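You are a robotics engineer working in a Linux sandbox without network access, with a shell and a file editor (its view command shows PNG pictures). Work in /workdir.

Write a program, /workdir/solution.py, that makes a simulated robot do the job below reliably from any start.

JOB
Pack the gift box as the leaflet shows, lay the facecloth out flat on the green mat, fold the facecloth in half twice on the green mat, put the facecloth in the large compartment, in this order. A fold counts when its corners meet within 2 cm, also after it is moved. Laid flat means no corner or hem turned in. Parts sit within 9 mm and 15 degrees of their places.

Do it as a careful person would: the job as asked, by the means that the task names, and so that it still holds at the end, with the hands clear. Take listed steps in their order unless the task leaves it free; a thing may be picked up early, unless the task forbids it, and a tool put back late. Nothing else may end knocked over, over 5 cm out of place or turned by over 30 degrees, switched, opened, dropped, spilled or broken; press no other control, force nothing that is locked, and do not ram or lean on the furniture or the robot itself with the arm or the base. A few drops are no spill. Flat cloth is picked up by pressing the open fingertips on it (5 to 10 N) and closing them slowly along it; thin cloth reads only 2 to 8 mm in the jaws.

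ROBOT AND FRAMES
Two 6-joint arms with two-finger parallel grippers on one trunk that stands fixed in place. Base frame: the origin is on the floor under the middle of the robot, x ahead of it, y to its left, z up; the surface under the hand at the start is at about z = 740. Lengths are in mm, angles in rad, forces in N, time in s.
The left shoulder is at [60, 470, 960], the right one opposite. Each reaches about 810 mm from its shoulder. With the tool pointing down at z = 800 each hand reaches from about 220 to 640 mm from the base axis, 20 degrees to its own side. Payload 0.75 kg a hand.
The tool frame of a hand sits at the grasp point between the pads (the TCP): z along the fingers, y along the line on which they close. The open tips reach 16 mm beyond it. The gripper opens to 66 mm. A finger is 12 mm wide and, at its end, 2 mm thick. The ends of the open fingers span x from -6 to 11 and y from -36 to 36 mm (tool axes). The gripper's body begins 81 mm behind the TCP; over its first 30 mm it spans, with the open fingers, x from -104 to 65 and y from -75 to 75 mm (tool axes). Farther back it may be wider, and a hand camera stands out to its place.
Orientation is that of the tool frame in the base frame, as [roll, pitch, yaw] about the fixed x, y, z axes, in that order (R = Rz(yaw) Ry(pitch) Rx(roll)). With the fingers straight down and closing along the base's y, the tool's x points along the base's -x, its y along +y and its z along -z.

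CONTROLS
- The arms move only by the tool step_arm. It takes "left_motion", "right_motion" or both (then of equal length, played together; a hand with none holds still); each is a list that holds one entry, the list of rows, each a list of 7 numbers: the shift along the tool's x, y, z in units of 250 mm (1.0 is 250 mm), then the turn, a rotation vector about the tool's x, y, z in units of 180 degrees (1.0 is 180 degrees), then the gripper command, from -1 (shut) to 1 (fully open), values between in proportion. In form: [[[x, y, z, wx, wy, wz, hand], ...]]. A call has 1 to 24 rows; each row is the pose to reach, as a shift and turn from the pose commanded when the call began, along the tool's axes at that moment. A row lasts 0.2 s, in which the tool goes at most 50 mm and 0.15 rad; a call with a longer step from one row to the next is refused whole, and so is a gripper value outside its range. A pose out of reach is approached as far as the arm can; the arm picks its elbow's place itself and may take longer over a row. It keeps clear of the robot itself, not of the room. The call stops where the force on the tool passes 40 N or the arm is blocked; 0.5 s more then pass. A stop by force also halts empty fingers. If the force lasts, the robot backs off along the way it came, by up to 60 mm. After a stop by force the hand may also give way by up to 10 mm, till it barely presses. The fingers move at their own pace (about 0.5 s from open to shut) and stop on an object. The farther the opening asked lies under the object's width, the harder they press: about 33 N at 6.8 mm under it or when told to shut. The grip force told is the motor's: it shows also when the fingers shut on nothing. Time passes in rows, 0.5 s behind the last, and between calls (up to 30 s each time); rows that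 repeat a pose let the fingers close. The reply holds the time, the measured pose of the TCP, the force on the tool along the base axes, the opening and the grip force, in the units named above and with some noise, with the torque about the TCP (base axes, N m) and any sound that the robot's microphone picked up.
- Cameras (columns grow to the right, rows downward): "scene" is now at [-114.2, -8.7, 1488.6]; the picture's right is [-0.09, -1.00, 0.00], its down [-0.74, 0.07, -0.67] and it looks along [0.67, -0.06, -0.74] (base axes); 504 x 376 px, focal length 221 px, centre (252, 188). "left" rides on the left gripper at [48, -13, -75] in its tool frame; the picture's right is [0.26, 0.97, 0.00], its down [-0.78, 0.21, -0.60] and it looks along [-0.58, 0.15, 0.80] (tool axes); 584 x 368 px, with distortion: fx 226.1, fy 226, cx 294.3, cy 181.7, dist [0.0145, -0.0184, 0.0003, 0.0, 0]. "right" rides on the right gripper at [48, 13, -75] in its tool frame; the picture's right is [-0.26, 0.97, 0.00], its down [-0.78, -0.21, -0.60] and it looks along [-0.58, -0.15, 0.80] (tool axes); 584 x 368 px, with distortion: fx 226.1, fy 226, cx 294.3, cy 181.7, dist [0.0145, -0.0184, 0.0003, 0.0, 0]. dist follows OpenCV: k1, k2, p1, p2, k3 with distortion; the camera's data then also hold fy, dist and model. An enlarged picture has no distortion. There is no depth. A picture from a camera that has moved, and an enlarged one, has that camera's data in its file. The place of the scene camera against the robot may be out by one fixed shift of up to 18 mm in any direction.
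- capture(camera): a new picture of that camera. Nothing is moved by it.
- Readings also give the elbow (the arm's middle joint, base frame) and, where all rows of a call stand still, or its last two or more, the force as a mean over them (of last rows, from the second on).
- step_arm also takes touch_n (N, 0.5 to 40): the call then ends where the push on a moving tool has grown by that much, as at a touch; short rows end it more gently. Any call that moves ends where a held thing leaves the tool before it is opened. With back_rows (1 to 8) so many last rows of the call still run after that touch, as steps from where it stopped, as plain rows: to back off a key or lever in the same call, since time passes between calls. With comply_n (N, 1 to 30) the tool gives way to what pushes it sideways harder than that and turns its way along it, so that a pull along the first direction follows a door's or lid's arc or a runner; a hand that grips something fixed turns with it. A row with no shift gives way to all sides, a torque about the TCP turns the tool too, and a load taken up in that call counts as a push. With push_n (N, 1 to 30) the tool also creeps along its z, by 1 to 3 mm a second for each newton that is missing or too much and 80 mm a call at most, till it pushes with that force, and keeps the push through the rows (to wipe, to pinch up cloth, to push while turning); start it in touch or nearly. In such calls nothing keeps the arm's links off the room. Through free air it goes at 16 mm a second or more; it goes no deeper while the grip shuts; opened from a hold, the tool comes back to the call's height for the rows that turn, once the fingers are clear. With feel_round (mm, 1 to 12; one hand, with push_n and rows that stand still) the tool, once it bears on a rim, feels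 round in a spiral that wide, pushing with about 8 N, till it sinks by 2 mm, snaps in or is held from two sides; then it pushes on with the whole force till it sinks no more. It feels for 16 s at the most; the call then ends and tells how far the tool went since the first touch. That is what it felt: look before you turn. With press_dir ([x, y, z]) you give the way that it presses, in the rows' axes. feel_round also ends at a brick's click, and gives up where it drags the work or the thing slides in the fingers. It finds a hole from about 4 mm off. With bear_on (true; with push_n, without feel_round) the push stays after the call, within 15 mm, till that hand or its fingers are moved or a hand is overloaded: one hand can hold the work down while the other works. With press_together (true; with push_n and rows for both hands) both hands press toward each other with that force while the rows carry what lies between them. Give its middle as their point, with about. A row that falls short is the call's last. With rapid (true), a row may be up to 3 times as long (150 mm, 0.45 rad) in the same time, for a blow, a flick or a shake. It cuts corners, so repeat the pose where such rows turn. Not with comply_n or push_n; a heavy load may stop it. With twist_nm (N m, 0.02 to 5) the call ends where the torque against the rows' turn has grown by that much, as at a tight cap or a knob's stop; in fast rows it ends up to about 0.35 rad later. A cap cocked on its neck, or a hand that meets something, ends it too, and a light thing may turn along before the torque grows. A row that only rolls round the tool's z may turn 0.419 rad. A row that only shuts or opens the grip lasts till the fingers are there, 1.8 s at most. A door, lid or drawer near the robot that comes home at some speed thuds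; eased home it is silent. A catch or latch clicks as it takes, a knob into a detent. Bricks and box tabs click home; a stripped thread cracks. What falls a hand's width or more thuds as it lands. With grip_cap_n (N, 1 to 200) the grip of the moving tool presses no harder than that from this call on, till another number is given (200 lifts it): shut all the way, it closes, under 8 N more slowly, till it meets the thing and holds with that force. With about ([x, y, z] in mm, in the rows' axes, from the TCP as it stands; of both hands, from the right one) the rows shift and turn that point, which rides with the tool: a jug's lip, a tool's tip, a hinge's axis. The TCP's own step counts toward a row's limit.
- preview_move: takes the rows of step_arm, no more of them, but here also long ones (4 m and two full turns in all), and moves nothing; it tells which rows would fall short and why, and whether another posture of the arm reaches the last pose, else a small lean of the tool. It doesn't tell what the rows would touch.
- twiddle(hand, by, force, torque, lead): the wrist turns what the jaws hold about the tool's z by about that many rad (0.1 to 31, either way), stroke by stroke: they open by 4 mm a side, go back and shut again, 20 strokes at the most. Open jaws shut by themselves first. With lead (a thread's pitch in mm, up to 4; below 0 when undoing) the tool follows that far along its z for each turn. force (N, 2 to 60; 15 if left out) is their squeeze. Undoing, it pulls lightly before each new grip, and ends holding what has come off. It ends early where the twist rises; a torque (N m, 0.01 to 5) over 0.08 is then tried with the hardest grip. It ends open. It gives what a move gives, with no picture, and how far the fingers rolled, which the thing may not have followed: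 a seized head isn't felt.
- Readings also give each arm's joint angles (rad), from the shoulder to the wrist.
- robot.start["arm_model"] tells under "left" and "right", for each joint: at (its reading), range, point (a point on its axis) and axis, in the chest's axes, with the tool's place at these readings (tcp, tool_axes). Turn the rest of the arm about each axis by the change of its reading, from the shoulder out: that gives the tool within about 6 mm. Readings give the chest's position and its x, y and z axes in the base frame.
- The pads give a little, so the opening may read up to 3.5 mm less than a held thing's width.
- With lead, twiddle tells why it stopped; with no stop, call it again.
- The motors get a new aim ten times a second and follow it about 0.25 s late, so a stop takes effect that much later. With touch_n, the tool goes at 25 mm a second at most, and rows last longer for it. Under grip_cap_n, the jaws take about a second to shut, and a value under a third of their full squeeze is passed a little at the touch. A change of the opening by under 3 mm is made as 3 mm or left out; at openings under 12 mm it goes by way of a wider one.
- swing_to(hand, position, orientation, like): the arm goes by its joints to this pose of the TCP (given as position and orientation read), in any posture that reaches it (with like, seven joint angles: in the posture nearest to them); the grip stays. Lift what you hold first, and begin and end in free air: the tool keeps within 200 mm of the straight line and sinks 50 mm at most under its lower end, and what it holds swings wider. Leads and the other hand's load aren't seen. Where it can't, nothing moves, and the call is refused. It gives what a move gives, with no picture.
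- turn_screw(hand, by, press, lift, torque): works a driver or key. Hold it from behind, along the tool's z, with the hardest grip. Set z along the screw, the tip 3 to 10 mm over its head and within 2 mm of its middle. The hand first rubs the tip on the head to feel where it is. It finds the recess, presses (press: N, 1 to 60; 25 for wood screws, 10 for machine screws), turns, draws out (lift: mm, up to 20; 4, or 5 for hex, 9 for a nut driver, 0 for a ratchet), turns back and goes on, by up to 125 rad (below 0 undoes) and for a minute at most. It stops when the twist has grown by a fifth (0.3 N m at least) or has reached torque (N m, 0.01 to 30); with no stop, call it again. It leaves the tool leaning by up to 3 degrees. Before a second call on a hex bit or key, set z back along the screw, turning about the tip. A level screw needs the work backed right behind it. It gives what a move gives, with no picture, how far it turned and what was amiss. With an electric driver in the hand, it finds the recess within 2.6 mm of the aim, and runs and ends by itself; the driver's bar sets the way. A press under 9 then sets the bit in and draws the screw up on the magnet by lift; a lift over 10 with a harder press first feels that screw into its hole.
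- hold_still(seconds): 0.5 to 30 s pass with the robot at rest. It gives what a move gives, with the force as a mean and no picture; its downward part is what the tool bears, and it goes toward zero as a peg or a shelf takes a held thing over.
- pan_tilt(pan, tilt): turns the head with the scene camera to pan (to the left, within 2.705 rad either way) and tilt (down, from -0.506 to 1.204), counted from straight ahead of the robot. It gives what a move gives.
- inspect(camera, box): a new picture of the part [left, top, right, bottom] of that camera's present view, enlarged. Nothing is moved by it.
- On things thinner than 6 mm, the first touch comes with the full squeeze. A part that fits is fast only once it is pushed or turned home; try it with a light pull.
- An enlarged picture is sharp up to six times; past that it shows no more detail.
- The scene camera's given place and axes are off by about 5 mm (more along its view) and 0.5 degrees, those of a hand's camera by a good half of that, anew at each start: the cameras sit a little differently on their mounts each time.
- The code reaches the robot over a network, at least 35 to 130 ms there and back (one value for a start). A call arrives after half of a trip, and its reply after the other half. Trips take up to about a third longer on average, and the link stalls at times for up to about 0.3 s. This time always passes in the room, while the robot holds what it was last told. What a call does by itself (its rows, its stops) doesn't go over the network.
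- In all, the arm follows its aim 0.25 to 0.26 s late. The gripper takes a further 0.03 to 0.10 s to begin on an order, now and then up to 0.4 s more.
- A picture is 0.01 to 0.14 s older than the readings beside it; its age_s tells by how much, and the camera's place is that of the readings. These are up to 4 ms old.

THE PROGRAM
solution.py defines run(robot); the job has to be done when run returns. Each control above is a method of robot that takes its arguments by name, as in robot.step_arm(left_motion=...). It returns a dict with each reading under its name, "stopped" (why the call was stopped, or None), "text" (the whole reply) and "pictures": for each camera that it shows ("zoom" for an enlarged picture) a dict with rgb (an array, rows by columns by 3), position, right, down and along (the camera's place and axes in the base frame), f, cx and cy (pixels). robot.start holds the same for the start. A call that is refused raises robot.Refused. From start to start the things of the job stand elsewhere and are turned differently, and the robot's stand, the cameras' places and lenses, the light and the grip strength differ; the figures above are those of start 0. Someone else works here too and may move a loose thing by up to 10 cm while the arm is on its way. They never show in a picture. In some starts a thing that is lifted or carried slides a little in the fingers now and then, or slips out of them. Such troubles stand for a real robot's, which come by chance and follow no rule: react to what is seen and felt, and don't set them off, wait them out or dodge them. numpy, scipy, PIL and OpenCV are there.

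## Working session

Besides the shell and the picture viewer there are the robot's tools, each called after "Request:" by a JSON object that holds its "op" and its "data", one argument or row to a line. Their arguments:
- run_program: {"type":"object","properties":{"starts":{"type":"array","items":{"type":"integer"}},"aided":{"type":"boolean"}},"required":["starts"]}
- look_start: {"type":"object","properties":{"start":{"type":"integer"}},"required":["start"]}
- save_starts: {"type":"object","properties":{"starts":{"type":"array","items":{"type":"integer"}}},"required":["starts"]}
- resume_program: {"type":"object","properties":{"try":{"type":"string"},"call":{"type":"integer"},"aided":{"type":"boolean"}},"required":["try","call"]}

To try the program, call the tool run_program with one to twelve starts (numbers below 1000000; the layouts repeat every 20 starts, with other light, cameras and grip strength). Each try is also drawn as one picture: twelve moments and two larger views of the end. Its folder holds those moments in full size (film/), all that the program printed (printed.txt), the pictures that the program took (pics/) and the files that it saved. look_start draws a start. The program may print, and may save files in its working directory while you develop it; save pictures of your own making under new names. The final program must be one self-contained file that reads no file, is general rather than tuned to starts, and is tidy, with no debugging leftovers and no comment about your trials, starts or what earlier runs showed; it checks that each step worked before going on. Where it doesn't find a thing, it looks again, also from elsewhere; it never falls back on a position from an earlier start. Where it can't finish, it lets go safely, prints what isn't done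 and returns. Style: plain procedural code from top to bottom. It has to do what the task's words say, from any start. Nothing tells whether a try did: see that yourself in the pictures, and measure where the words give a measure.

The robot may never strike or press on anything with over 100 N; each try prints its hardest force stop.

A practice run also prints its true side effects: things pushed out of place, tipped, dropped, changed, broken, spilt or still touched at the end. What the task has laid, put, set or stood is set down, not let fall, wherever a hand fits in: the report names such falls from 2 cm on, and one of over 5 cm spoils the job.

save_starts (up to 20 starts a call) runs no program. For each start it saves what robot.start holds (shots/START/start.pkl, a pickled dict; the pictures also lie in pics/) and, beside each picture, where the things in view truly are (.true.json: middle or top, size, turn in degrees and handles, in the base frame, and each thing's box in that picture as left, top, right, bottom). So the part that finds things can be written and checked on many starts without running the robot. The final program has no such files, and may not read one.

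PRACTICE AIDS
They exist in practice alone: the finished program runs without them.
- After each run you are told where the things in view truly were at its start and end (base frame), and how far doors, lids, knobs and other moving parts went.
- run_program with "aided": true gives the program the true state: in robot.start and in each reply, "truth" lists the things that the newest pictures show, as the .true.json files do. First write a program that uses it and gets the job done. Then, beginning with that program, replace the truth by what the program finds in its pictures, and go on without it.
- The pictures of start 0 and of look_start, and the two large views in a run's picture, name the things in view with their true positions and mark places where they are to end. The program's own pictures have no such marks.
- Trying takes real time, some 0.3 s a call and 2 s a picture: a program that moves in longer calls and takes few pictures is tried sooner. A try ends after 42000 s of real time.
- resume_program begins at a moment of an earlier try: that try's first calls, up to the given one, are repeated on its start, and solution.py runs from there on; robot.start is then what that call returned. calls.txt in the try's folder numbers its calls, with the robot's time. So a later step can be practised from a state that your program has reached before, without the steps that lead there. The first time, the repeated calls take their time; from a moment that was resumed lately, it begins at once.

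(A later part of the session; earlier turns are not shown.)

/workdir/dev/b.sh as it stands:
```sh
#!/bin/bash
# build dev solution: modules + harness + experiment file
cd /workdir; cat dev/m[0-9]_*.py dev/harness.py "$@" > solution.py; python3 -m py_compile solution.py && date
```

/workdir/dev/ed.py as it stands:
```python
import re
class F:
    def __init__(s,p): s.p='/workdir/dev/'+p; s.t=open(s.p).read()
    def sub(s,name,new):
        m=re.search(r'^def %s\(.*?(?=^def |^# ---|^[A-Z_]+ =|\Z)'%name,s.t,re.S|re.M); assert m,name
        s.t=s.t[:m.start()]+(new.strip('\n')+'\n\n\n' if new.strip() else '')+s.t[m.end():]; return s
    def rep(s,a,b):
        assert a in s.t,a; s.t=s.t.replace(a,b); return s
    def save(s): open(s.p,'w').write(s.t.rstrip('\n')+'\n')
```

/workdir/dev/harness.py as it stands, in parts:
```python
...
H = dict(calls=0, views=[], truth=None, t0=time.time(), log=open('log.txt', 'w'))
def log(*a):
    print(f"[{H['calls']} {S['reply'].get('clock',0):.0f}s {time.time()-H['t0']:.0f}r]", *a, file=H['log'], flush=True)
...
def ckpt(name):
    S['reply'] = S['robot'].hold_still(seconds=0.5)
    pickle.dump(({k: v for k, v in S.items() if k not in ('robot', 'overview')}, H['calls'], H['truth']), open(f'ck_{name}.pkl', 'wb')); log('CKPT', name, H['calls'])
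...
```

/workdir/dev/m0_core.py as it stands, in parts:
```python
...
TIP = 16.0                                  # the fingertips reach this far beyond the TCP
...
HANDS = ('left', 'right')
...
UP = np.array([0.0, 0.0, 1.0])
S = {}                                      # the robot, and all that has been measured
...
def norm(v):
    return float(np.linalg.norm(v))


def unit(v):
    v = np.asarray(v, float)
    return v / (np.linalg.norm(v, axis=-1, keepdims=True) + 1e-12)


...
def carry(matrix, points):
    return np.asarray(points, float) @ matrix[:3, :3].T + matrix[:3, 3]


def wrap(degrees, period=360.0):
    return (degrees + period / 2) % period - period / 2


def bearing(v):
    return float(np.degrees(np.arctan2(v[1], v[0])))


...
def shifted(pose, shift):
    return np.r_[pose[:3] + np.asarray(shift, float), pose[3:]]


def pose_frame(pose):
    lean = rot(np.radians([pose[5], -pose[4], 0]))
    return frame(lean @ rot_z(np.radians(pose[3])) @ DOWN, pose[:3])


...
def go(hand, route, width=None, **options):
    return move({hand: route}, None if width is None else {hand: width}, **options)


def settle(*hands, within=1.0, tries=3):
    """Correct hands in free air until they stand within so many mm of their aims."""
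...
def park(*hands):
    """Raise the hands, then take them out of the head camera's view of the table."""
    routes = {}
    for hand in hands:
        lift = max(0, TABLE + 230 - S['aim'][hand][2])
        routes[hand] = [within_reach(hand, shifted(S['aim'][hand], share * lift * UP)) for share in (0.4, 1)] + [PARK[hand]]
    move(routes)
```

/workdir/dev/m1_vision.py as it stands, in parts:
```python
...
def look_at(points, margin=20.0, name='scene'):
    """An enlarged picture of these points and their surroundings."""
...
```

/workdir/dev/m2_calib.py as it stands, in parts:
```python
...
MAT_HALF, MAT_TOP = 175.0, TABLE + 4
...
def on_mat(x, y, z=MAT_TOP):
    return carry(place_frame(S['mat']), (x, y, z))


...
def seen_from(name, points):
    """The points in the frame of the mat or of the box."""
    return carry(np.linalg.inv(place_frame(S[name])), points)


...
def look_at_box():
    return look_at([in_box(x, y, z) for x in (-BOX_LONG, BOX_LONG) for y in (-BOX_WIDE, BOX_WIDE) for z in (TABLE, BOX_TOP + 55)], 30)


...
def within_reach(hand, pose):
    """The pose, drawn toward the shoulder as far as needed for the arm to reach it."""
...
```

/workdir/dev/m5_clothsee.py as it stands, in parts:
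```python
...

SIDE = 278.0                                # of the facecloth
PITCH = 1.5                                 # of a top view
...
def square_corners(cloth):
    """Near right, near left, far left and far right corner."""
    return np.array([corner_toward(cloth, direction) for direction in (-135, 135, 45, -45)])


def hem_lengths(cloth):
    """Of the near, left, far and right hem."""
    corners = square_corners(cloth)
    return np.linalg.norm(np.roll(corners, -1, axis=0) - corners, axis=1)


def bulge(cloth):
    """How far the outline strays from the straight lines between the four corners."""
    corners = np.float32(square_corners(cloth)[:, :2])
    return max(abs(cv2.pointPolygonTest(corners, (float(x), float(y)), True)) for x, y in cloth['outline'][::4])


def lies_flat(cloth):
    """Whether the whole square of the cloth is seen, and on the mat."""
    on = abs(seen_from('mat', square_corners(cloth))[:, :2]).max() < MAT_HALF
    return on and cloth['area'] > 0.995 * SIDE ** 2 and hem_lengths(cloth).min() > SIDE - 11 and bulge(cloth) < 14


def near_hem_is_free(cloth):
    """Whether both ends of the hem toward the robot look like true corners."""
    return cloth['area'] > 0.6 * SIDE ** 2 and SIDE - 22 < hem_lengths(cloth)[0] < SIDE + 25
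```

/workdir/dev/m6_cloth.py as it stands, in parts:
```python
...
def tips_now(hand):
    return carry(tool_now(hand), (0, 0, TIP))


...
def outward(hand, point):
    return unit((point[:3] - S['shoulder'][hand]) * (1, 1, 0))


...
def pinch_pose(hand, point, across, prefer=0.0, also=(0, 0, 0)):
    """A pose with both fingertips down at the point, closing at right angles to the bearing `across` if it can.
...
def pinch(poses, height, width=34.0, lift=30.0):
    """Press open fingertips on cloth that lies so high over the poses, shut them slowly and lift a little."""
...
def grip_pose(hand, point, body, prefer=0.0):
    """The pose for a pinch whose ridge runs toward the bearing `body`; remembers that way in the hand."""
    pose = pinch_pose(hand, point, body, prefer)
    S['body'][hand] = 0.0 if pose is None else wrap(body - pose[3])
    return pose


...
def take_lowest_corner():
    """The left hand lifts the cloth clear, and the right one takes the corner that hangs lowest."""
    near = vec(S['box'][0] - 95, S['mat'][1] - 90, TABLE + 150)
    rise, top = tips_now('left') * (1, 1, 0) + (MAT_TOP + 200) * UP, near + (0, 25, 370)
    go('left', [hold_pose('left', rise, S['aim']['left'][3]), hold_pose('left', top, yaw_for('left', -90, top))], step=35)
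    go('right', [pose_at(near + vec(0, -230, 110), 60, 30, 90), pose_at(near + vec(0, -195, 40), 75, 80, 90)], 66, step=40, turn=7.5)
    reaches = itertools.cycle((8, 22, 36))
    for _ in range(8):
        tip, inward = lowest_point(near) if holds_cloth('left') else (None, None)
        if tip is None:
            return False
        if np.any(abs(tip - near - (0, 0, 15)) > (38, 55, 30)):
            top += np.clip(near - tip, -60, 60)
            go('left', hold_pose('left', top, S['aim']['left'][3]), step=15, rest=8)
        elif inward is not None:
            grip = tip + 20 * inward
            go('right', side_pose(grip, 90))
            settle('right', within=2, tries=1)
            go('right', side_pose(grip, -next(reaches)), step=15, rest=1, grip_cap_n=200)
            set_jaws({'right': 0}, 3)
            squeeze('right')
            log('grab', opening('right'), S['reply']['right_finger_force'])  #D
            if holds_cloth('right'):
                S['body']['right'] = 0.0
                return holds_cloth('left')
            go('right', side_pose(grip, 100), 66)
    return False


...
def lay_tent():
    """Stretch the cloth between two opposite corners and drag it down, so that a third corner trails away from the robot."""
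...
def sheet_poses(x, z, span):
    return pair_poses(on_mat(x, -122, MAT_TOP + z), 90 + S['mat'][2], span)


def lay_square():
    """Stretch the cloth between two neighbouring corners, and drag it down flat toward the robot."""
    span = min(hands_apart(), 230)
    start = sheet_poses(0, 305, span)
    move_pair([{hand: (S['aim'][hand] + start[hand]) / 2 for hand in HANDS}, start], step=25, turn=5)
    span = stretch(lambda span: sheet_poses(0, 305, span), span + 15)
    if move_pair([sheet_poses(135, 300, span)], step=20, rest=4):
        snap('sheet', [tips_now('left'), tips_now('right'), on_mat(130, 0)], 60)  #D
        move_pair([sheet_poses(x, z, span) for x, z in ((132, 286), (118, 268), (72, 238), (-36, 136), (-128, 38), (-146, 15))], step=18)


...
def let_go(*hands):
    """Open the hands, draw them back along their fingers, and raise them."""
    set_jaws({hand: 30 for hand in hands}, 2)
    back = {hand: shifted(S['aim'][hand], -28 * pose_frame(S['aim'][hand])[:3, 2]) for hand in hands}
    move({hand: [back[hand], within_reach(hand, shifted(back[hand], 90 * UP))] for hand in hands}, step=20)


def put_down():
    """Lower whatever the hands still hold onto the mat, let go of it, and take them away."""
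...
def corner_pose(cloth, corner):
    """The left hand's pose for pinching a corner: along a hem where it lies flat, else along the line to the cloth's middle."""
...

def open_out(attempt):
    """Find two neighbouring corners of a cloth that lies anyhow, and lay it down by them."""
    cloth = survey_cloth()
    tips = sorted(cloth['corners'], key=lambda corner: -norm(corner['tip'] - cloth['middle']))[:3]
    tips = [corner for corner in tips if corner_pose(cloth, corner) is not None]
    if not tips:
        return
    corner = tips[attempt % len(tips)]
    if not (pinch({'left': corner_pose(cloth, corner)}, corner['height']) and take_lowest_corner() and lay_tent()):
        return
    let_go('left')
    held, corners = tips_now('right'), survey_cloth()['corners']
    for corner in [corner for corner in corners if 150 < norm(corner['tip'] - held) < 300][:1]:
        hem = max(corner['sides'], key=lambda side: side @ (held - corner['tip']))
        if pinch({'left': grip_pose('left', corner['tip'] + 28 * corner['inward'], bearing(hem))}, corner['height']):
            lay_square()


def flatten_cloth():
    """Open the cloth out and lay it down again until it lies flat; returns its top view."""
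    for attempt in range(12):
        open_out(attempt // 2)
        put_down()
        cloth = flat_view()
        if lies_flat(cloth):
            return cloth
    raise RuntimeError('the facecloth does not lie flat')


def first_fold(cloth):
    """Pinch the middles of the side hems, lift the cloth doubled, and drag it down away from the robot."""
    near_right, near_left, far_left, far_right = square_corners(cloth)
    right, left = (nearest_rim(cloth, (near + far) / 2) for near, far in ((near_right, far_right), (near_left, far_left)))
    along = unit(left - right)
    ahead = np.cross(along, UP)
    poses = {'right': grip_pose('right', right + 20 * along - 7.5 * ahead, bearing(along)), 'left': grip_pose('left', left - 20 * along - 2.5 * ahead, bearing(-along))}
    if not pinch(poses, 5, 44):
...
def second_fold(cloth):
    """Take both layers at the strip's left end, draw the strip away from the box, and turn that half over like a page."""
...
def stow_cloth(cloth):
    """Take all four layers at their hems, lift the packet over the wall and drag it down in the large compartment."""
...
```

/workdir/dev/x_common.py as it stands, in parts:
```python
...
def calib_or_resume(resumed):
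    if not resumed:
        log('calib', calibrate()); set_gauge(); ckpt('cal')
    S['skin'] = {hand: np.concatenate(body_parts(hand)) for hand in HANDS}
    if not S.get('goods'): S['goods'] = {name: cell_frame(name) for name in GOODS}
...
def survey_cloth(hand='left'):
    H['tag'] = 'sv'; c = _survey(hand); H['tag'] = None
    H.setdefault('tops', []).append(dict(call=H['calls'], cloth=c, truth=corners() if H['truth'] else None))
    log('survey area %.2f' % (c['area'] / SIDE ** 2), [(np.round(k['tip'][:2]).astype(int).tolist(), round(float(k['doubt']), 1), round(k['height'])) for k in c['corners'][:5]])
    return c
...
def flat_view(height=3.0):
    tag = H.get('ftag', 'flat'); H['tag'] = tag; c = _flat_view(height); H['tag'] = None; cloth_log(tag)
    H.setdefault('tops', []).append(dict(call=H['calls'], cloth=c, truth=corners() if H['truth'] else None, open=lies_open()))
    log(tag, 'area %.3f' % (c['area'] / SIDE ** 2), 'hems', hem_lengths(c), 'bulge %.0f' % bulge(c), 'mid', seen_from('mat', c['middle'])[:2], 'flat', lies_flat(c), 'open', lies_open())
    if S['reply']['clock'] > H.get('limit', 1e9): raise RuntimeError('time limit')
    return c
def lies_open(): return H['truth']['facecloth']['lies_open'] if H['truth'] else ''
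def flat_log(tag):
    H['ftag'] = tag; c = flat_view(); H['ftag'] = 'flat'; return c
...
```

View /workdir/v/a.png

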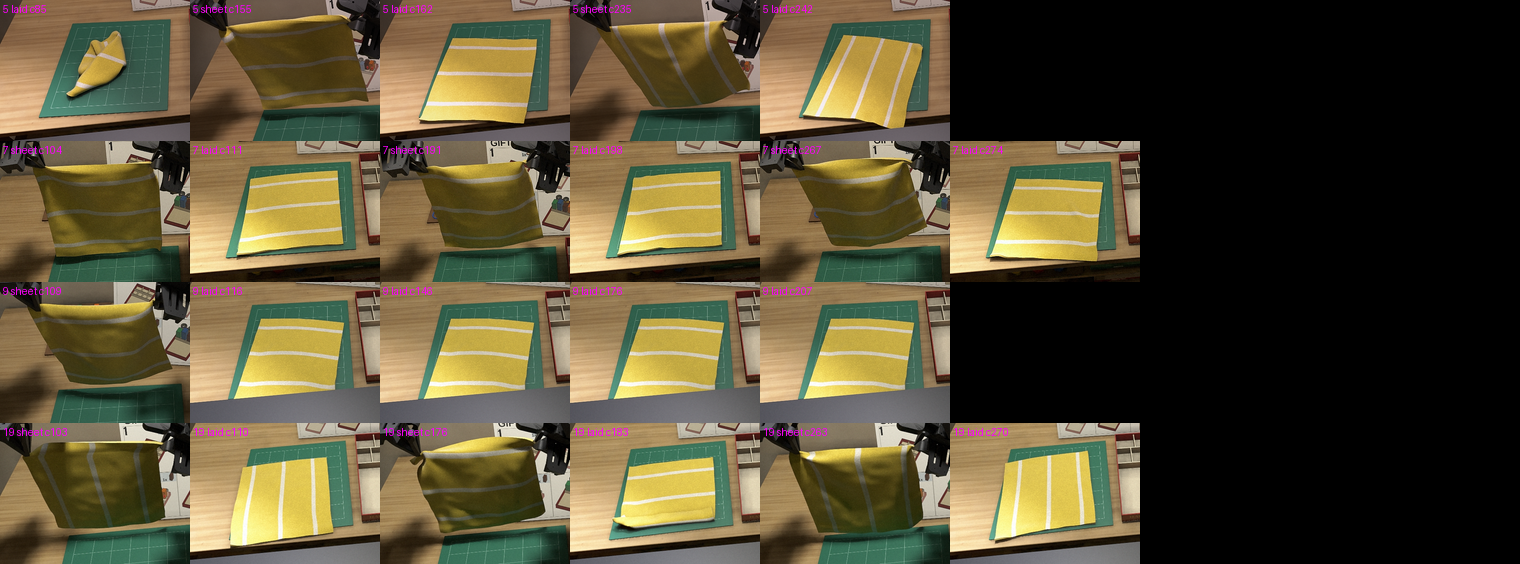

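```bash
cd /workdir; cd dev; python3 - <<'EOF'
from ed import F
f=F('m5_clothsee.py')
f.rep("SIDE = 278.0                                # of the facecloth","SIDE = 288.0                                # of the facecloth's outline")
f.sub('lies_flat','''
def lies_flat(cloth):
    """Whether the whole square of the cloth is seen, with no corner or hem turned in."""
    return cloth['area'] > 0.98 * SIDE ** 2 and abs(hem_lengths(cloth) - SIDE + 1).max() < 11 and bulge(cloth) < 12
''')
f.sub('near_hem_is_free','''
def lies_in_place(cloth):
    """Whether the spread cloth lies wholly on the mat, and near enough for the right hand."""
    return abs(seen_from('mat', square_corners(cloth))[:, :2]).max() < MAT_HALF + 2 and seen_from('mat', cloth['middle'])[0] < 0
''')
f.save()
f=F('m6_cloth.py')
f.rep("itertools.cycle((8, 22, 36))","itertools.cycle((6, 20, 34))")
f.rep("on_mat(x, -122, MAT_TOP + z), 90 + S['mat'][2], span)","on_mat(x, -span / 2 - 4, MAT_TOP + z), 90 + S['mat'][2], span)")
f.rep("(-128, 38), (-146, 15)","(-124, 38), (-140, 13)")
f.sub('open_out','''
def pinch_corner(skip):
    """The left hand pinches the corner that stands out farthest from a cloth that lies anyhow, or a later one."""
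    def rank(corner):
        spot = seen_from('mat', corner['tip'] + 26 * corner['inward'])[:2]
        return spot.min() < 15 - MAT_HALF, -norm(corner['tip'] - cloth['middle'])

    cloth = survey_cloth()
    corners = [corner for corner in sorted(cloth['corners'], key=rank)[:3] if corner_pose(cloth, corner) is not None]
    return any(pinch({'left': corner_pose(cloth, corner)}, corner['height']) for corner in (corners * 12)[skip:skip + 1])


def pinch_apex():
    """The left hand lets go of its corner and takes the one that trails, a neighbour of the right hand's."""
    let_go('left')
    held, corners = tips_now('right'), survey_cloth()['corners']
    for corner in [corner for corner in corners if 150 < norm(corner['tip'] - held) < 300][:1]:
        hem = max(corner['sides'], key=lambda side: side @ (held - corner['tip']))
        return pinch({'left': grip_pose('left', corner['tip'] + 28 * corner['inward'], bearing(hem))}, corner['height'])
    return False


def slide(start, shift):
    """Press the left fingertips on the cloth at this pose and draw it along."""
    def pose(z, moved=0.0):
        return within_reach('left', shifted(start, z * UP + moved))

    go('left', [pose(120), pose(30)], 30, step=40, turn=7.5)
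    settle('left', within=2, tries=1)
    go('left', [pose(13), pose(0)], step=10)
    goal = tips_now('left') + shift
    for _ in range(3):
        go('left', pose(0, shift), step=7)
        short = (goal - tips_now('left')) * (1, 1, 0)
        if norm(short) < 3:
            break
        shift = shift + np.clip(0.8 * short, -12, 12)
    moved = (tips_now('left') - carry(pose_frame(start), (0, 0, TIP))) * (1, 1, 0)
    go('left', pose(11, moved))
    go('left', [pose(35, moved), pose(110, moved)], step=20)
    park('left')


def draw_into_place(cloth):
    """Draw the spread cloth to its place by that point of its rim at which the pull also turns it square."""
    far_left, far_right = square_corners(cloth)[2:]
    along = unit(far_left - far_right)
    ahead, turn = np.cross(along, UP), np.radians(wrap(S['mat'][2] + 90 - bearing(along)))
    middle, options = (far_left + far_right - SIDE * ahead) / 2, []
    for arm in [(SIDE / 2 - 24) / 4 * (i * ahead + j * along) for i in range(-4, 5) for j in range(-4, 5) if 4 in (abs(i), abs(j))]:
        shift = on_mat(-12, 0) - middle + turn * np.cross(UP, arm)
        trailing_turn = np.cross(arm, shift)[2] / (arm @ arm + (0.38 * SIDE) ** 2)
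        options.append((200 * abs(trailing_turn - turn) + norm(shift) - unit(arm) @ shift, middle + arm, shift))
    for _, point, shift in sorted(options, key=lambda option: option[0]):
        if abs(seen_from('mat', point)[:2]).max() < MAT_HALF - 16:
            pose = pinch_pose('left', point, bearing(outward('left', point)), also=shift)
            if pose is not None:
                log('draw', seen_from('mat', point), shift, np.degrees(turn))  #D
                return slide(pose, shift)
''')
f.sub('flatten_cloth','''
def flatten_cloth():
    """Open the cloth out and lay it down, again and again until it lies flat on the mat; returns its top view."""
    misses = 0
    for _ in range(12):
        misses = 0 if pinch_corner(misses) else misses + 1
        if not misses and take_lowest_corner() and lay_tent() and pinch_apex():
            lay_square()
        put_down()
        cloth = flat_view()
        for _ in range(3):
            if cloth['area'] > 0.85 * SIDE ** 2 and not lies_in_place(cloth):
                draw_into_place(cloth)
                cloth = flat_view()
        if lies_flat(cloth) and lies_in_place(cloth):
            return cloth
    raise RuntimeError('the facecloth does not lie flat')
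''')
f.save()
EOF
cd ..; cat > dev/x16.py <<'EOF'
def spread():
    c = corners(); return '3d %.0f xy %.0f' % tuple(max(norm((a - b)[:k]) for a in c for b in c) for k in (3, 2))
def stack(frame='mat'):
    c = seen_from(frame, corners()) - (0, 0, MAT_TOP); return c[np.lexsort((c[:, 2], c[:, 1] > c[:, 1].mean() + 60))].round().astype(int).tolist()
def hem_view(cloth):
    H['tag'] = 'hem'; q = square_corners(cloth); look_at([q[0], q[1], q[0] + (40, 0, 0), q[1] + (40, 0, 0)], 15); H['tag'] = None
def experiment(resumed):
    calib_or_resume(resumed); H['watch'] = True; resumed = resumed or 'cal'
    if 'cal' in resumed:
        H['limit'] = 520; cloth = flatten_cloth(); H['limit'] = 1e9; ckpt('fine'); print('flat', lies_open())
    else: cloth = flat_log('before')
    if 'fold' not in resumed:
        ok = first_fold(cloth); let_go(*HANDS); park(*HANDS); cloth = flat_log('fold1'); log('STACK1', ok, stack()); hem_view(cloth); ckpt('fold1')
    if 'fold2' not in resumed:
        ok = second_fold(cloth); park('left'); cloth = flat_log('fold2'); log('STACK2', ok, spread(), stack())
        if not ok: return
        survey_cloth(); park('left'); ckpt('fold2')
    ok = stow_cloth(cloth); park('right'); H['tag'] = 'stowed'; look_at_box(); log('STACK3', ok, spread(), stack('box')); print(spread())
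EOF
dev/b.sh dev/x_common.py dev/x16.py
```

```text
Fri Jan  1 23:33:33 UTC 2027
```

Request:
{"op": "run_program", "data": {
  "starts": [5,9,18,2],
  "aided": true
}}

```text
start 5: the program ran to its end; ended at 577 s after 357 calls; force stops 0; side effects: none; picture: runs/035_start5/film.png
truly, at the start (base frame, mm): gift box middle [451.0, -125.0, 760.0], turned -90.0 degrees; squid can middle [551.0, -303.0, 790.0], turned -120.0 degrees; meat loaf can middle [308.0, -327.0, 790.0], turned 1.0 degrees; bean can middle [451.0, -303.0, 790.0], turned -40.0 degrees; soap pack middle [407.0, -479.0, 784.0], turned -112.0 degrees; candle pack middle [321.0, -411.0, 801.0], turned -161.0 degrees; coffee pack middle [580.0, -393.0, 791.0], turned -88.0 degrees; biscuit pack middle [429.0, -384.0, 796.0], turned -68.0 degrees; facecloth middle [417.0, 147.0, 767.0], its own corners [[412.0, 219.0, 760.0], [452.0, 153.0, 746.0], [485.0, 192.0, 764.0], [286.0, 95.0, 751.0]], 22% lying open; green mat top [441.0, 228.0, 744.0], turned -93.0 degrees; large compartment top [384.0, -125.0, 743.0], turned -90.0 degrees; gift goods board middle [451.0, -345.0, 743.0], turned -90.0 degrees; green mat middle [441.0, 228.0, 742.0], turned -93.0 degrees
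truly, at the end (base frame, mm): gift box middle [451.0, -125.0, 760.0], turned -90.0 degrees; squid can middle [551.0, -303.0, 790.0], turned -120.0 degrees; meat loaf can middle [308.0, -327.0, 790.0], turned 1.0 degrees; bean can middle [451.0, -303.0, 790.0], turned -40.0 degrees; soap pack middle [407.0, -479.0, 784.0], turned -112.0 degrees; candle pack middle [321.0, -411.0, 801.0], turned -161.0 degrees; coffee pack middle [580.0, -393.0, 791.0], turned -88.0 degrees; biscuit pack middle [429.0, -384.0, 796.0], turned -68.0 degrees; facecloth middle [400.0, 226.0, 747.0], its own corners [[252.0, 366.0, 743.0], [533.0, 371.0, 747.0], [546.0, 84.0, 749.0], [261.0, 85.0, 748.0]], 98% lying open; green mat top [442.0, 228.0, 744.0], turned -93.0 degrees; large compartment top [384.0, -125.0, 743.0], turned -90.0 degrees
RuntimeError: time limit

start 9: the program ran to its end; ended at 634 s after 398 calls; force stops 7, the hardest at 48 N; side effects: none; picture: runs/035_start9/film.png
truly, at the start (base frame, mm): gift box middle [401.0, -175.0, 760.0], turned -90.0 degrees; squid can middle [501.0, -353.0, 790.0], turned -120.0 degrees; meat loaf can middle [272.0, -325.0, 790.0], turned -175.0 degrees; bean can middle [386.0, -380.0, 790.0], turned -20.0 degrees; soap pack middle [437.0, -535.0, 784.0], turned 8.0 degrees; candle pack middle [353.0, -514.0, 795.0], turned -172.0 degrees; coffee pack middle [530.0, -443.0, 791.0], turned -88.0 degrees; biscuit pack middle [262.0, -558.0, 759.0], turned -95.0 degrees; facecloth middle [463.0, 122.0, 767.0], its own corners [[446.0, 191.0, 763.0], [494.0, 133.0, 746.0], [527.0, 173.0, 762.0], [343.0, 57.0, 753.0]], 22% lying open; green mat top [390.0, 136.0, 744.0], turned -91.0 degrees;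 large compartment top [334.0, -175.0, 743.0], turned -90.0 degrees; gift goods board middle [401.0, -395.0, 743.0], turned -90.0 degrees; green mat middle [390.0, 136.0, 742.0], turned -91.0 degrees; gift leaflet middle [729.0, -71.0, 873.0], turned -100.0 degrees
truly, at the end (base frame, mm): gift box middle [401.0, -175.0, 760.0], turned -90.0 degrees; squid can middle [501.0, -353.0, 790.0], turned -120.0 degrees; meat loaf can middle [272.0, -325.0, 790.0], turned -175.0 degrees; bean can middle [386.0, -380.0, 790.0], turned -20.0 degrees; soap pack middle [437.0, -535.0, 784.0], turned 8.0 degrees; candle pack middle [353.0, -514.0, 795.0], turned -172.0 degrees; coffee pack middle [530.0, -443.0, 791.0], turned -88.0 degrees; biscuit pack middle [262.0, -558.0, 759.0], turned -95.0 degrees; facecloth middle [342.0, 126.0, 749.0], its own corners [[233.0, 1.0, 747.0], [224.0, 277.0, 754.0], [506.0, 242.0, 749.0], [438.0, -36.0, 747.0]], 89% lying open; green mat top [390.0, 136.0, 744.0], turned -91.0 degrees; large compartment top [334.0, -175.0, 743.0], turned -90.0 degrees; gift goods board middle [401.0, -395.0, 743.0], turned -90.0 degrees
RuntimeError: time limit

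start 18: the program ran to its end; ended at 608 s after 361 calls; force stops 0; side effects: none; picture: runs/035_start18/film.png
truly, at the start (base frame, mm): gift box middle [445.0, -123.0, 760.0], turned -89.0 degrees; squid can middle [551.0, -303.0, 790.0], turned -120.0 degrees; meat loaf can middle [373.0, -469.0, 784.0], turned -175.0 degrees; bean can middle [466.0, -482.0, 784.0], turned -127.0 degrees; soap pack middle [349.0, -306.0, 790.0], turned 148.0 degrees; candle pack middle [469.0, -288.0, 801.0], turned -165.0 degrees; coffee pack middle [580.0, -393.0, 791.0], turned -88.0 degrees; biscuit pack middle [370.0, -383.0, 796.0], turned -104.0 degrees; facecloth middle [448.0, 152.0, 767.0], its own corners [[435.0, 224.0, 773.0], [479.0, 172.0, 746.0], [498.0, 213.0, 771.0], [345.0, 48.0, 749.0]], 24% lying open; green mat top [446.0, 197.0, 744.0], turned -87.0 degrees; large compartment top [377.0, -125.0, 743.0], turned -89.0 degrees; gift goods board middle [451.0, -345.0, 743.0], turned -90.0 degrees; green mat middle [446.0, 197.0, 742.0], turned -87.0 degrees
truly, at the end (base frame, mm): gift box middle [445.0, -123.0, 760.0], turned -89.0 degrees; squid can middle [551.0, -303.0, 790.0], turned -120.0 degrees; meat loaf can middle [373.0, -469.0, 784.0], turned -175.0 degrees; bean can middle [466.0, -482.0, 784.0], turned -127.0 degrees; soap pack middle [349.0, -306.0, 790.0], turned 148.0 degrees; candle pack middle [469.0, -288.0, 801.0], turned -165.0 degrees; coffee pack middle [580.0, -393.0, 791.0], turned -88.0 degrees; biscuit pack middle [370.0, -383.0, 796.0], turned -104.0 degrees; facecloth middle [405.0, 190.0, 749.0], its own corners [[300.0, 326.0, 753.0], [341.0, 51.0, 764.0], [552.0, 58.0, 748.0], [522.0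, 345.0, 747.0]], 83% lying open; green mat top [446.0, 197.0, 744.0], turned -87.0 degrees; large compartment top [377.0, -125.0, 743.0], turned -89.0 degrees
RuntimeError: time limit

start 2: the program ran to its end; ended at 600 s after 341 calls; force stops 0; side effects: none; picture: runs/035_start2/film.png
truly, at the start (base frame, mm): gift box middle [501.0, -175.0, 760.0], turned -90.0 degrees; squid can middle [601.0, -353.0, 790.0], turned -120.0 degrees; meat loaf can middle [472.0, -520.0, 784.0], turned 63.0 degrees; bean can middle [501.0, -353.0, 790.0], turned -40.0 degrees; soap pack middle [476.0, -425.0, 790.0], turned 91.0 degrees; candle pack middle [372.0, -443.0, 801.0], turned -94.0 degrees; coffee pack middle [630.0, -443.0, 791.0], turned -88.0 degrees; biscuit pack middle [404.0, -361.0, 796.0], turned 4.0 degrees; facecloth middle [467.0, 132.0, 768.0], its own corners [[456.0, 203.0, 762.0], [502.0, 141.0, 746.0], [537.0, 180.0, 763.0], [342.0, 75.0, 754.0]], 22% lying open; green mat top [490.0, 136.0, 744.0], turned -92.0 degrees; large compartment top [434.0, -175.0, 743.0], turned -90.0 degrees; green mat middle [490.0, 136.0, 742.0], turned -92.0 degrees; gift goods board middle [501.0, -395.0, 743.0], turned -90.0 degrees
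truly, at the end (base frame, mm): gift box middle [501.0, -175.0, 760.0], turned -90.0 degrees; squid can middle [601.0, -353.0, 790.0], turned -120.0 degrees; meat loaf can middle [472.0, -520.0, 784.0], turned 63.0 degrees; bean can middle [501.0, -353.0, 790.0], turned -40.0 degrees; soap pack middle [476.0, -425.0, 790.0], turned 91.0 degrees; candle pack middle [372.0, -443.0, 801.0], turned -94.0 degrees; coffee pack middle [630.0, -443.0, 791.0], turned -88.0 degrees; biscuit pack middle [404.0, -361.0, 796.0], turned 4.0 degrees; facecloth middle [429.0, 143.0, 748.0], its own corners [[336.0, 14.0, 761.0], [541.0, -9.0, 747.0], [581.0, 271.0, 747.0], [380.0, 280.0, 758.0]], 86% lying open; green mat top [490.0, 136.0, 744.0], turned -92.0 degrees; large compartment top [434.0, -175.0, 743.0], turned -90.0 degrees
RuntimeError: time limit
```

```bash
cd /workdir; for s in 5 9 18 2; do echo == $s; grep -E "flat area|passed its|CLOSE|-> False|draw|lay_square" runs/035_start$s/log.txt | sed 's/step_arm //; s/(the readings.*//; s/np.float64//g; s/stopped in//; s/ [0-9]*s [0-9]*r//; s/the force on the tool passed its limit//' | cut -c1-140 | head -30; done;  python3 dev/sheet.py 035 'flat|sheet' 150 10
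```

```text
== 5
[98] lay_square ->  {'left': (2.5, 19.5, [21, 292, 355, 224]), 'right': (2.8, 19.8, [264, 21, 231, 367])}
[103] flat area 1.011 hems [261.7 290.6 286.9 278. ] bulge 23 mid [-54.4  -1.7] flat False open 0.99
[103] draw [ 62.5   4.  744. ] [45.3 -5.9  0. ] -1.4462784847286514
[113] flat area 0.977 hems [266.2 273.  283.3 286.8] bulge 15 mid [-30.4  -4.9] flat False open 0.97
[195] lay_square ->  {'left': (4.3, 19.7, [261, 20, 250, 356]), 'right': (3.7, 20.0, [13, 267, 369, 237])}
[200] flat area 0.991 hems [288.3 291.  290.8 272.5] bulge 11 mid [-28.6   3.1] flat False open 0.97
[265] lay_square ->  {'left': (4.0, 19.1, [245, 18, 264, 342]), 'right': (2.5, 19.7, [374, 266, 20, 221])}
[270] flat area 0.973 hems [285.1 281.3 288.3 269.6] bulge 12 mid [-39.8   7.4] flat False open 0.97
[270] draw [ 64.9 -53.9 744. ] [43.3 -8.2  0. ] 5.3594329164942
[280] flat area 0.973 hems [267.8 286.  284.3 284.7] bulge 15 mid [-17.6  -2. ] flat False open 0.95
[352] lay_square ->  {'left': (4.0, 17.7, [19, 229, 361, 267]), 'right': (2.8, 19.7, [258, 351, 244, 20])}
[357] flat area 1.002 hems [279.2 288.  289.2 286.9] bulge 7 mid [-38.4  -3.8] flat True open 0.98
== 9
[104] lay_square ->  {'left': (3.3, 17.5, [18, 274, 326, 193]), 'right': (2.2, 17.6, [274, 22, 209, 353])}
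[109] flat area 0.822 hems [284.4 217.7 287.  240.1] bulge 10 mid [-51.1   5.1] flat False open 0.81
[177] lay_square ->  {'left': (4.1, 16.5, [321, 237, 43, 226]), 'right': (2.2, 16.8, [220, 21, 266, 354])}
[182] flat area 0.873 hems [294.6 235.5 283.8 255.6] bulge 11 mid [-37.7  16.3] flat False open 0.86
[208] pinch -> False {}
[211] flat area 0.875 hems [294.7 235.4 284.5 255. ] bulge 11 mid [-37.9  16.4] flat False open 0.86
[238] pinch -> False {}
[241] flat area 0.876 hems [295.1 234.8 284.6 255.1] bulge 11 mid [-38.   16.4] flat False open 0.86
[313] lay_square ->  {'left': (3.3, 17.5, [258, 18, 269, 364]), 'right': (3.0, 15.8, [377, 259, 22, 257])}
[318] flat area 1.018 hems [296.7 283.7 287.9 292.1] bulge 13 mid [-23.5   0.7] flat False open 1.0
[373] STOP  row 5 (left hand):  at 40 N 
[374] STOP  row 4 (left hand):  at 48 N 
[375] STOP  row 1 (left hand):  at 42 N 
[376] STOP  row 1 (left hand):  at 40 N 
[377] STOP  row 1 (left hand):  at 41 N 
[378] STOP  row 1 (left hand):  at 47 N 
[379] STOP  row 1 (left hand):  at 41 N 
[393] lay_square ->  {'left': (2.2, 17.1, [301, 23, 256, 364]), 'right': (2.6, 17.1, [21, 267, 360, 198])}
[398] flat area 0.909 hems [281.  287.2 287.9 230.3] bulge 12 mid [-35.9  -6. ] flat False open 0.89
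== 18
[108] lay_square ->  {'left': (3.8, 15.0, [19, 259, 323, 248]), 'right': (2.3, 14.6, [265, 24, 179, 351])}
[113] flat area 0.966 hems [275.  283.6 283.4 269.4] bulge 19 mid [-45.3  -6.1] flat False open 0.96
[113] draw [ 56.2 -43.1 744. ] [52.6 16.   0. ] 10.113790619931933
[123] flat area 0.917 hems [259.1 278.7 262.  267.1] bulge 30 mid [-9.9 -8.5] flat False open 0.89
[195] lay_square ->  {'left': (11.0, 14.5, [18, 216, 19, 253]), 'right': (2.5, 14.6, [258, 352, 260, 23])}
[200] flat area 0.498 hems [267.5 243.   41.3 356.7] bulge 20 mid [-84.   49.6] flat False open 0.54
[276] lay_square ->  {'left': (4.3, 15.0, [20, 256, 358, 260]), 'right': (2.7, 14.4, [265, 365, 232, 27])}
[281] flat area 0.997 hems [281.6 289.1 287.6 288.1] bulge 9 mid [-33.7  -3.2] flat True open 0.98
[281] draw [ 80.1 -39.  744. ] [27.7 10.8  0. ] 5.169860701920101
[290] flat area 0.959 hems [267.2 283.  270.7 293.3] bulge 14 mid [-14.4  -3.1] flat False open 0.94
[356] lay_square ->  {'left': (4.3, 14.7, [24, 244, 351, 229]), 'right': (2.5, 14.9, [253, 31, 241, 345])}
[361] flat area 0.850 hems [268.9 243.8 289.4 248.5] bulge 9 mid [-23.4  -4.3] flat False open 0.83
== 2
[101] lay_square ->  {'left': (4.2, 17.7, [20, 266, 353, 244]), 'right': (2.9, 16.8, [263, 22, 249, 365])}
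[106] flat area 1.025 hems [285.6 286.7 282.2 289.9] bulge 7 mid [-32.1  -1.3] flat True open 1.0
[106] draw [ 87.9   5.5 744. ] [20.  -6.3  0. ] -1.7936260907382577
[116] flat area 1.010 hems [281.1 283.5 270.8 293.8] bulge 10 mid [-24.3  -3.4] flat False open 0.99
[182] lay_square ->  {'left': (4.2, 15.7, [347, 219, 24, 262]), 'right': (2.6, 16.8, [231, 351, 270, 31])}
[187] flat area 1.020 hems [280.4 285.9 289.7 292.4] bulge 7 mid [-46.8   5.4] flat True open 1.0
[187] draw [ 70.8 -23.3 744. ] [36.9 -8.2  0. ] -0.496064185745297
[196] flat area 0.982 hems [267.3 283.4 282.1 292.7] bulge 15 mid [-20.2  -0.1] flat False open 0.96
[259] lay_square ->  {'left': (3.4, 16.1, [267, 25, 227, 339]), 'right': (4.2, 16.5, [28, 257, 366, 239])}
[264] flat area 0.868 hems [276.3 235.9 288.5 257.1] bulge 7 mid [-30.4   7.7] flat False open 0.86
[336] lay_square ->  {'left': (4.0, 15.4, [260, 328, 227, 22]), 'right': (2.4, 15.8, [31, 207, 356, 252])}
[341] flat area 0.870 hems [285.  238.8 285.8 233.9] bulge 10 mid [-44.2   6.9] flat False open 0.86
(1500, 444)
```

View /workdir/v/a.png

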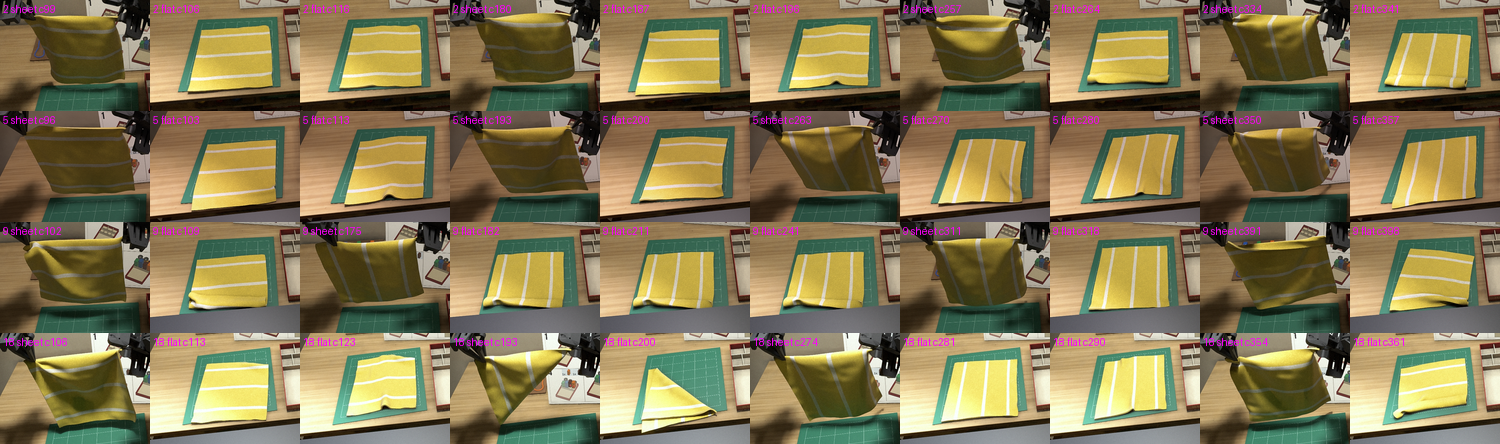

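```bash
cd /workdir; grep -A12 -m1 "^\[37[0-2]" runs/035_start9/log.txt | cut -c1-190; grep -E "^\[(19[0-9]|20[0-9]) " runs/035_start9/log.txt | cut -c1-200 | head; grep "pinch [369]" runs/035_start*/log.txt | sed 's/.*pinch//' | tr -d '[(,)]' | awk '{printf "%s/%s/%s/%s  ", $1,$2,$4,$5}'
```

```text
[370 586s 1214r] survey area 0.37 [([395, 152], 6.7, 14), ([397, 186], 8.1, 16), ([290, 382], 10.7, 8), ([284, 23], 23.0, 71), ([238, 28], 24.7, 71)]
[373 593s 1236r] STOP step_arm stopped in row 5 (left hand): the force on the tool passed its limit at 40 N (the readings are from after the stop) (hand on the other arm); the commanded pose
[374 595s 1243r] STOP step_arm stopped in row 4 (left hand): the force on the tool passed its limit at 48 N (the readings are from after the stop) (hand on the other arm); the commanded pose
[375 596s 1248r] STOP step_arm stopped in row 1 (left hand): the force on the tool passed its limit at 42 N (the readings are from after the stop) (hand on the other arm); the commanded pose
[376 597s 1253r] STOP step_arm stopped in row 1 (left hand): the force on the tool passed its limit at 40 N (the readings are from after the stop) (hand on the other arm); the commanded pose
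[377 598s 1258r] STOP step_arm stopped in row 1 (left hand): the force on the tool passed its limit at 41 N (the readings are from after the stop) (hand on the other arm); the commanded pose
[378 600s 1262r] STOP step_arm stopped in row 1 (left hand): the force on the tool passed its limit at 47 N (the readings are from after the stop) (hand on the other arm); the commanded pose
[379 601s 1266r] STOP step_arm stopped in row 1 (left hand): the force on the tool passed its limit at 41 N (the readings are from after the stop) (hand on the other arm); the commanded pose
[380 603s 1272r] pinch 3 [(2.2, 17.1, 29.7, 4.4)]
[382 605s 1281r] pinch -> True {'left': (2.2, 17.1, [264, 15, 218, 25]), 'right': (2.6, 17.3, [22, 233, 404, 255])}
[389 615s 1310r] stretch 299 281.3688531994142
[391 618s 1318r] cloth sheet [[519, -29, 1038], [521, 253, 1061], [523, 238, 782], [518, -34, 836]] sides [283, 279, 277, 202] 0.1
[393 625s 1336r] lay_square ->  {'left': (2.2, 17.1, [301, 23, 256, 364]), 'right': (2.6, 17.1, [21, 267, 360, 198])}
[191 309s 649r] TEXT left hand out of reach, approached as far as the arm can: row 4 (row 4: the arm would meet the robot's body; short by 8.0 mm and 0.0 rad)
[193 313s 655r] pinch 3 [(0.0, 23.2, 1.4, 23.8)]
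[197 316s 661r] TEXT left hand out of reach, approached as far as the arm can: row 3 (row 3: the arm would meet the robot's body; short by 6.0 mm and 0.0 rad)
[199 320s 664r] pinch 6 [(0.0, 25.9, 1.4, 36.7)]
[204 325s 669r] TEXT left hand out of reach, approached as far as the arm can: row 1 (row 1: the arm would meet the robot's body; short by 3.0 mm and 0.0 rad)
[205 327s 670r] pinch 9 [(22.6, 0.1, 1.4, 35.3)]
[208 330s 675r] pinch -> False {}
3/2.9/14.9/6.6  3/4.0/5.0/5.5  3/4.0/15.7/5.1  3/0.0/10.8/7.4  6/11.3/6.8/7.9  3/0.7/13.9/5.9  6/4.7/18.2/5.9  3/4.7/15.2/6.7  3/3.6/10.5/5.6  3/4.7/15.9/7.0  3/3.4/9.9/1.3  3/4.2/0.8/6.5  3/4.5/8.8/4.5  3/0.0/11.9/4.4  6/4.6/4.2/4.6  3/4.6/19.7/4.2  3/3.8/2.6/5.4  3/0.0/0.4/5.7  6/0.0/1.5/7.3  9/6.1/3.5/4.8  3/4.6/13.3/5.9  3/3.7/14.7/1.3  3/2.5/17.7/5.6  3/0.0/8.4/4.4  6/4.7/10.8/4.0  3/4.3/15.6/5.7  3/7.4/16.3/4.0  3/4.3/18.9/6.2  3/9.0/28.8/3.4  3/0.0/4.1/5.1  6/4.7/6.3/4.9  3/2.6/8.3/0.5  3/7.8/18.4/3.4  3/3.3/16.6/3.1  3/4.1/17.4/3.8  3/0.0/1.4/23.8  6/0.0/1.4/36.7  9/22.6/1.4/35.3  3/0.0/0.5/36.6  6/0.0/-2.3/27.0  9/23.3/1.2/42.7  3/4.1/6.3/3.8  3/0.7/6.3/3.9  6/8.1/5.3/4.6  3/4.1/2.7/5.0  3/2.2/29.7/4.4  
```

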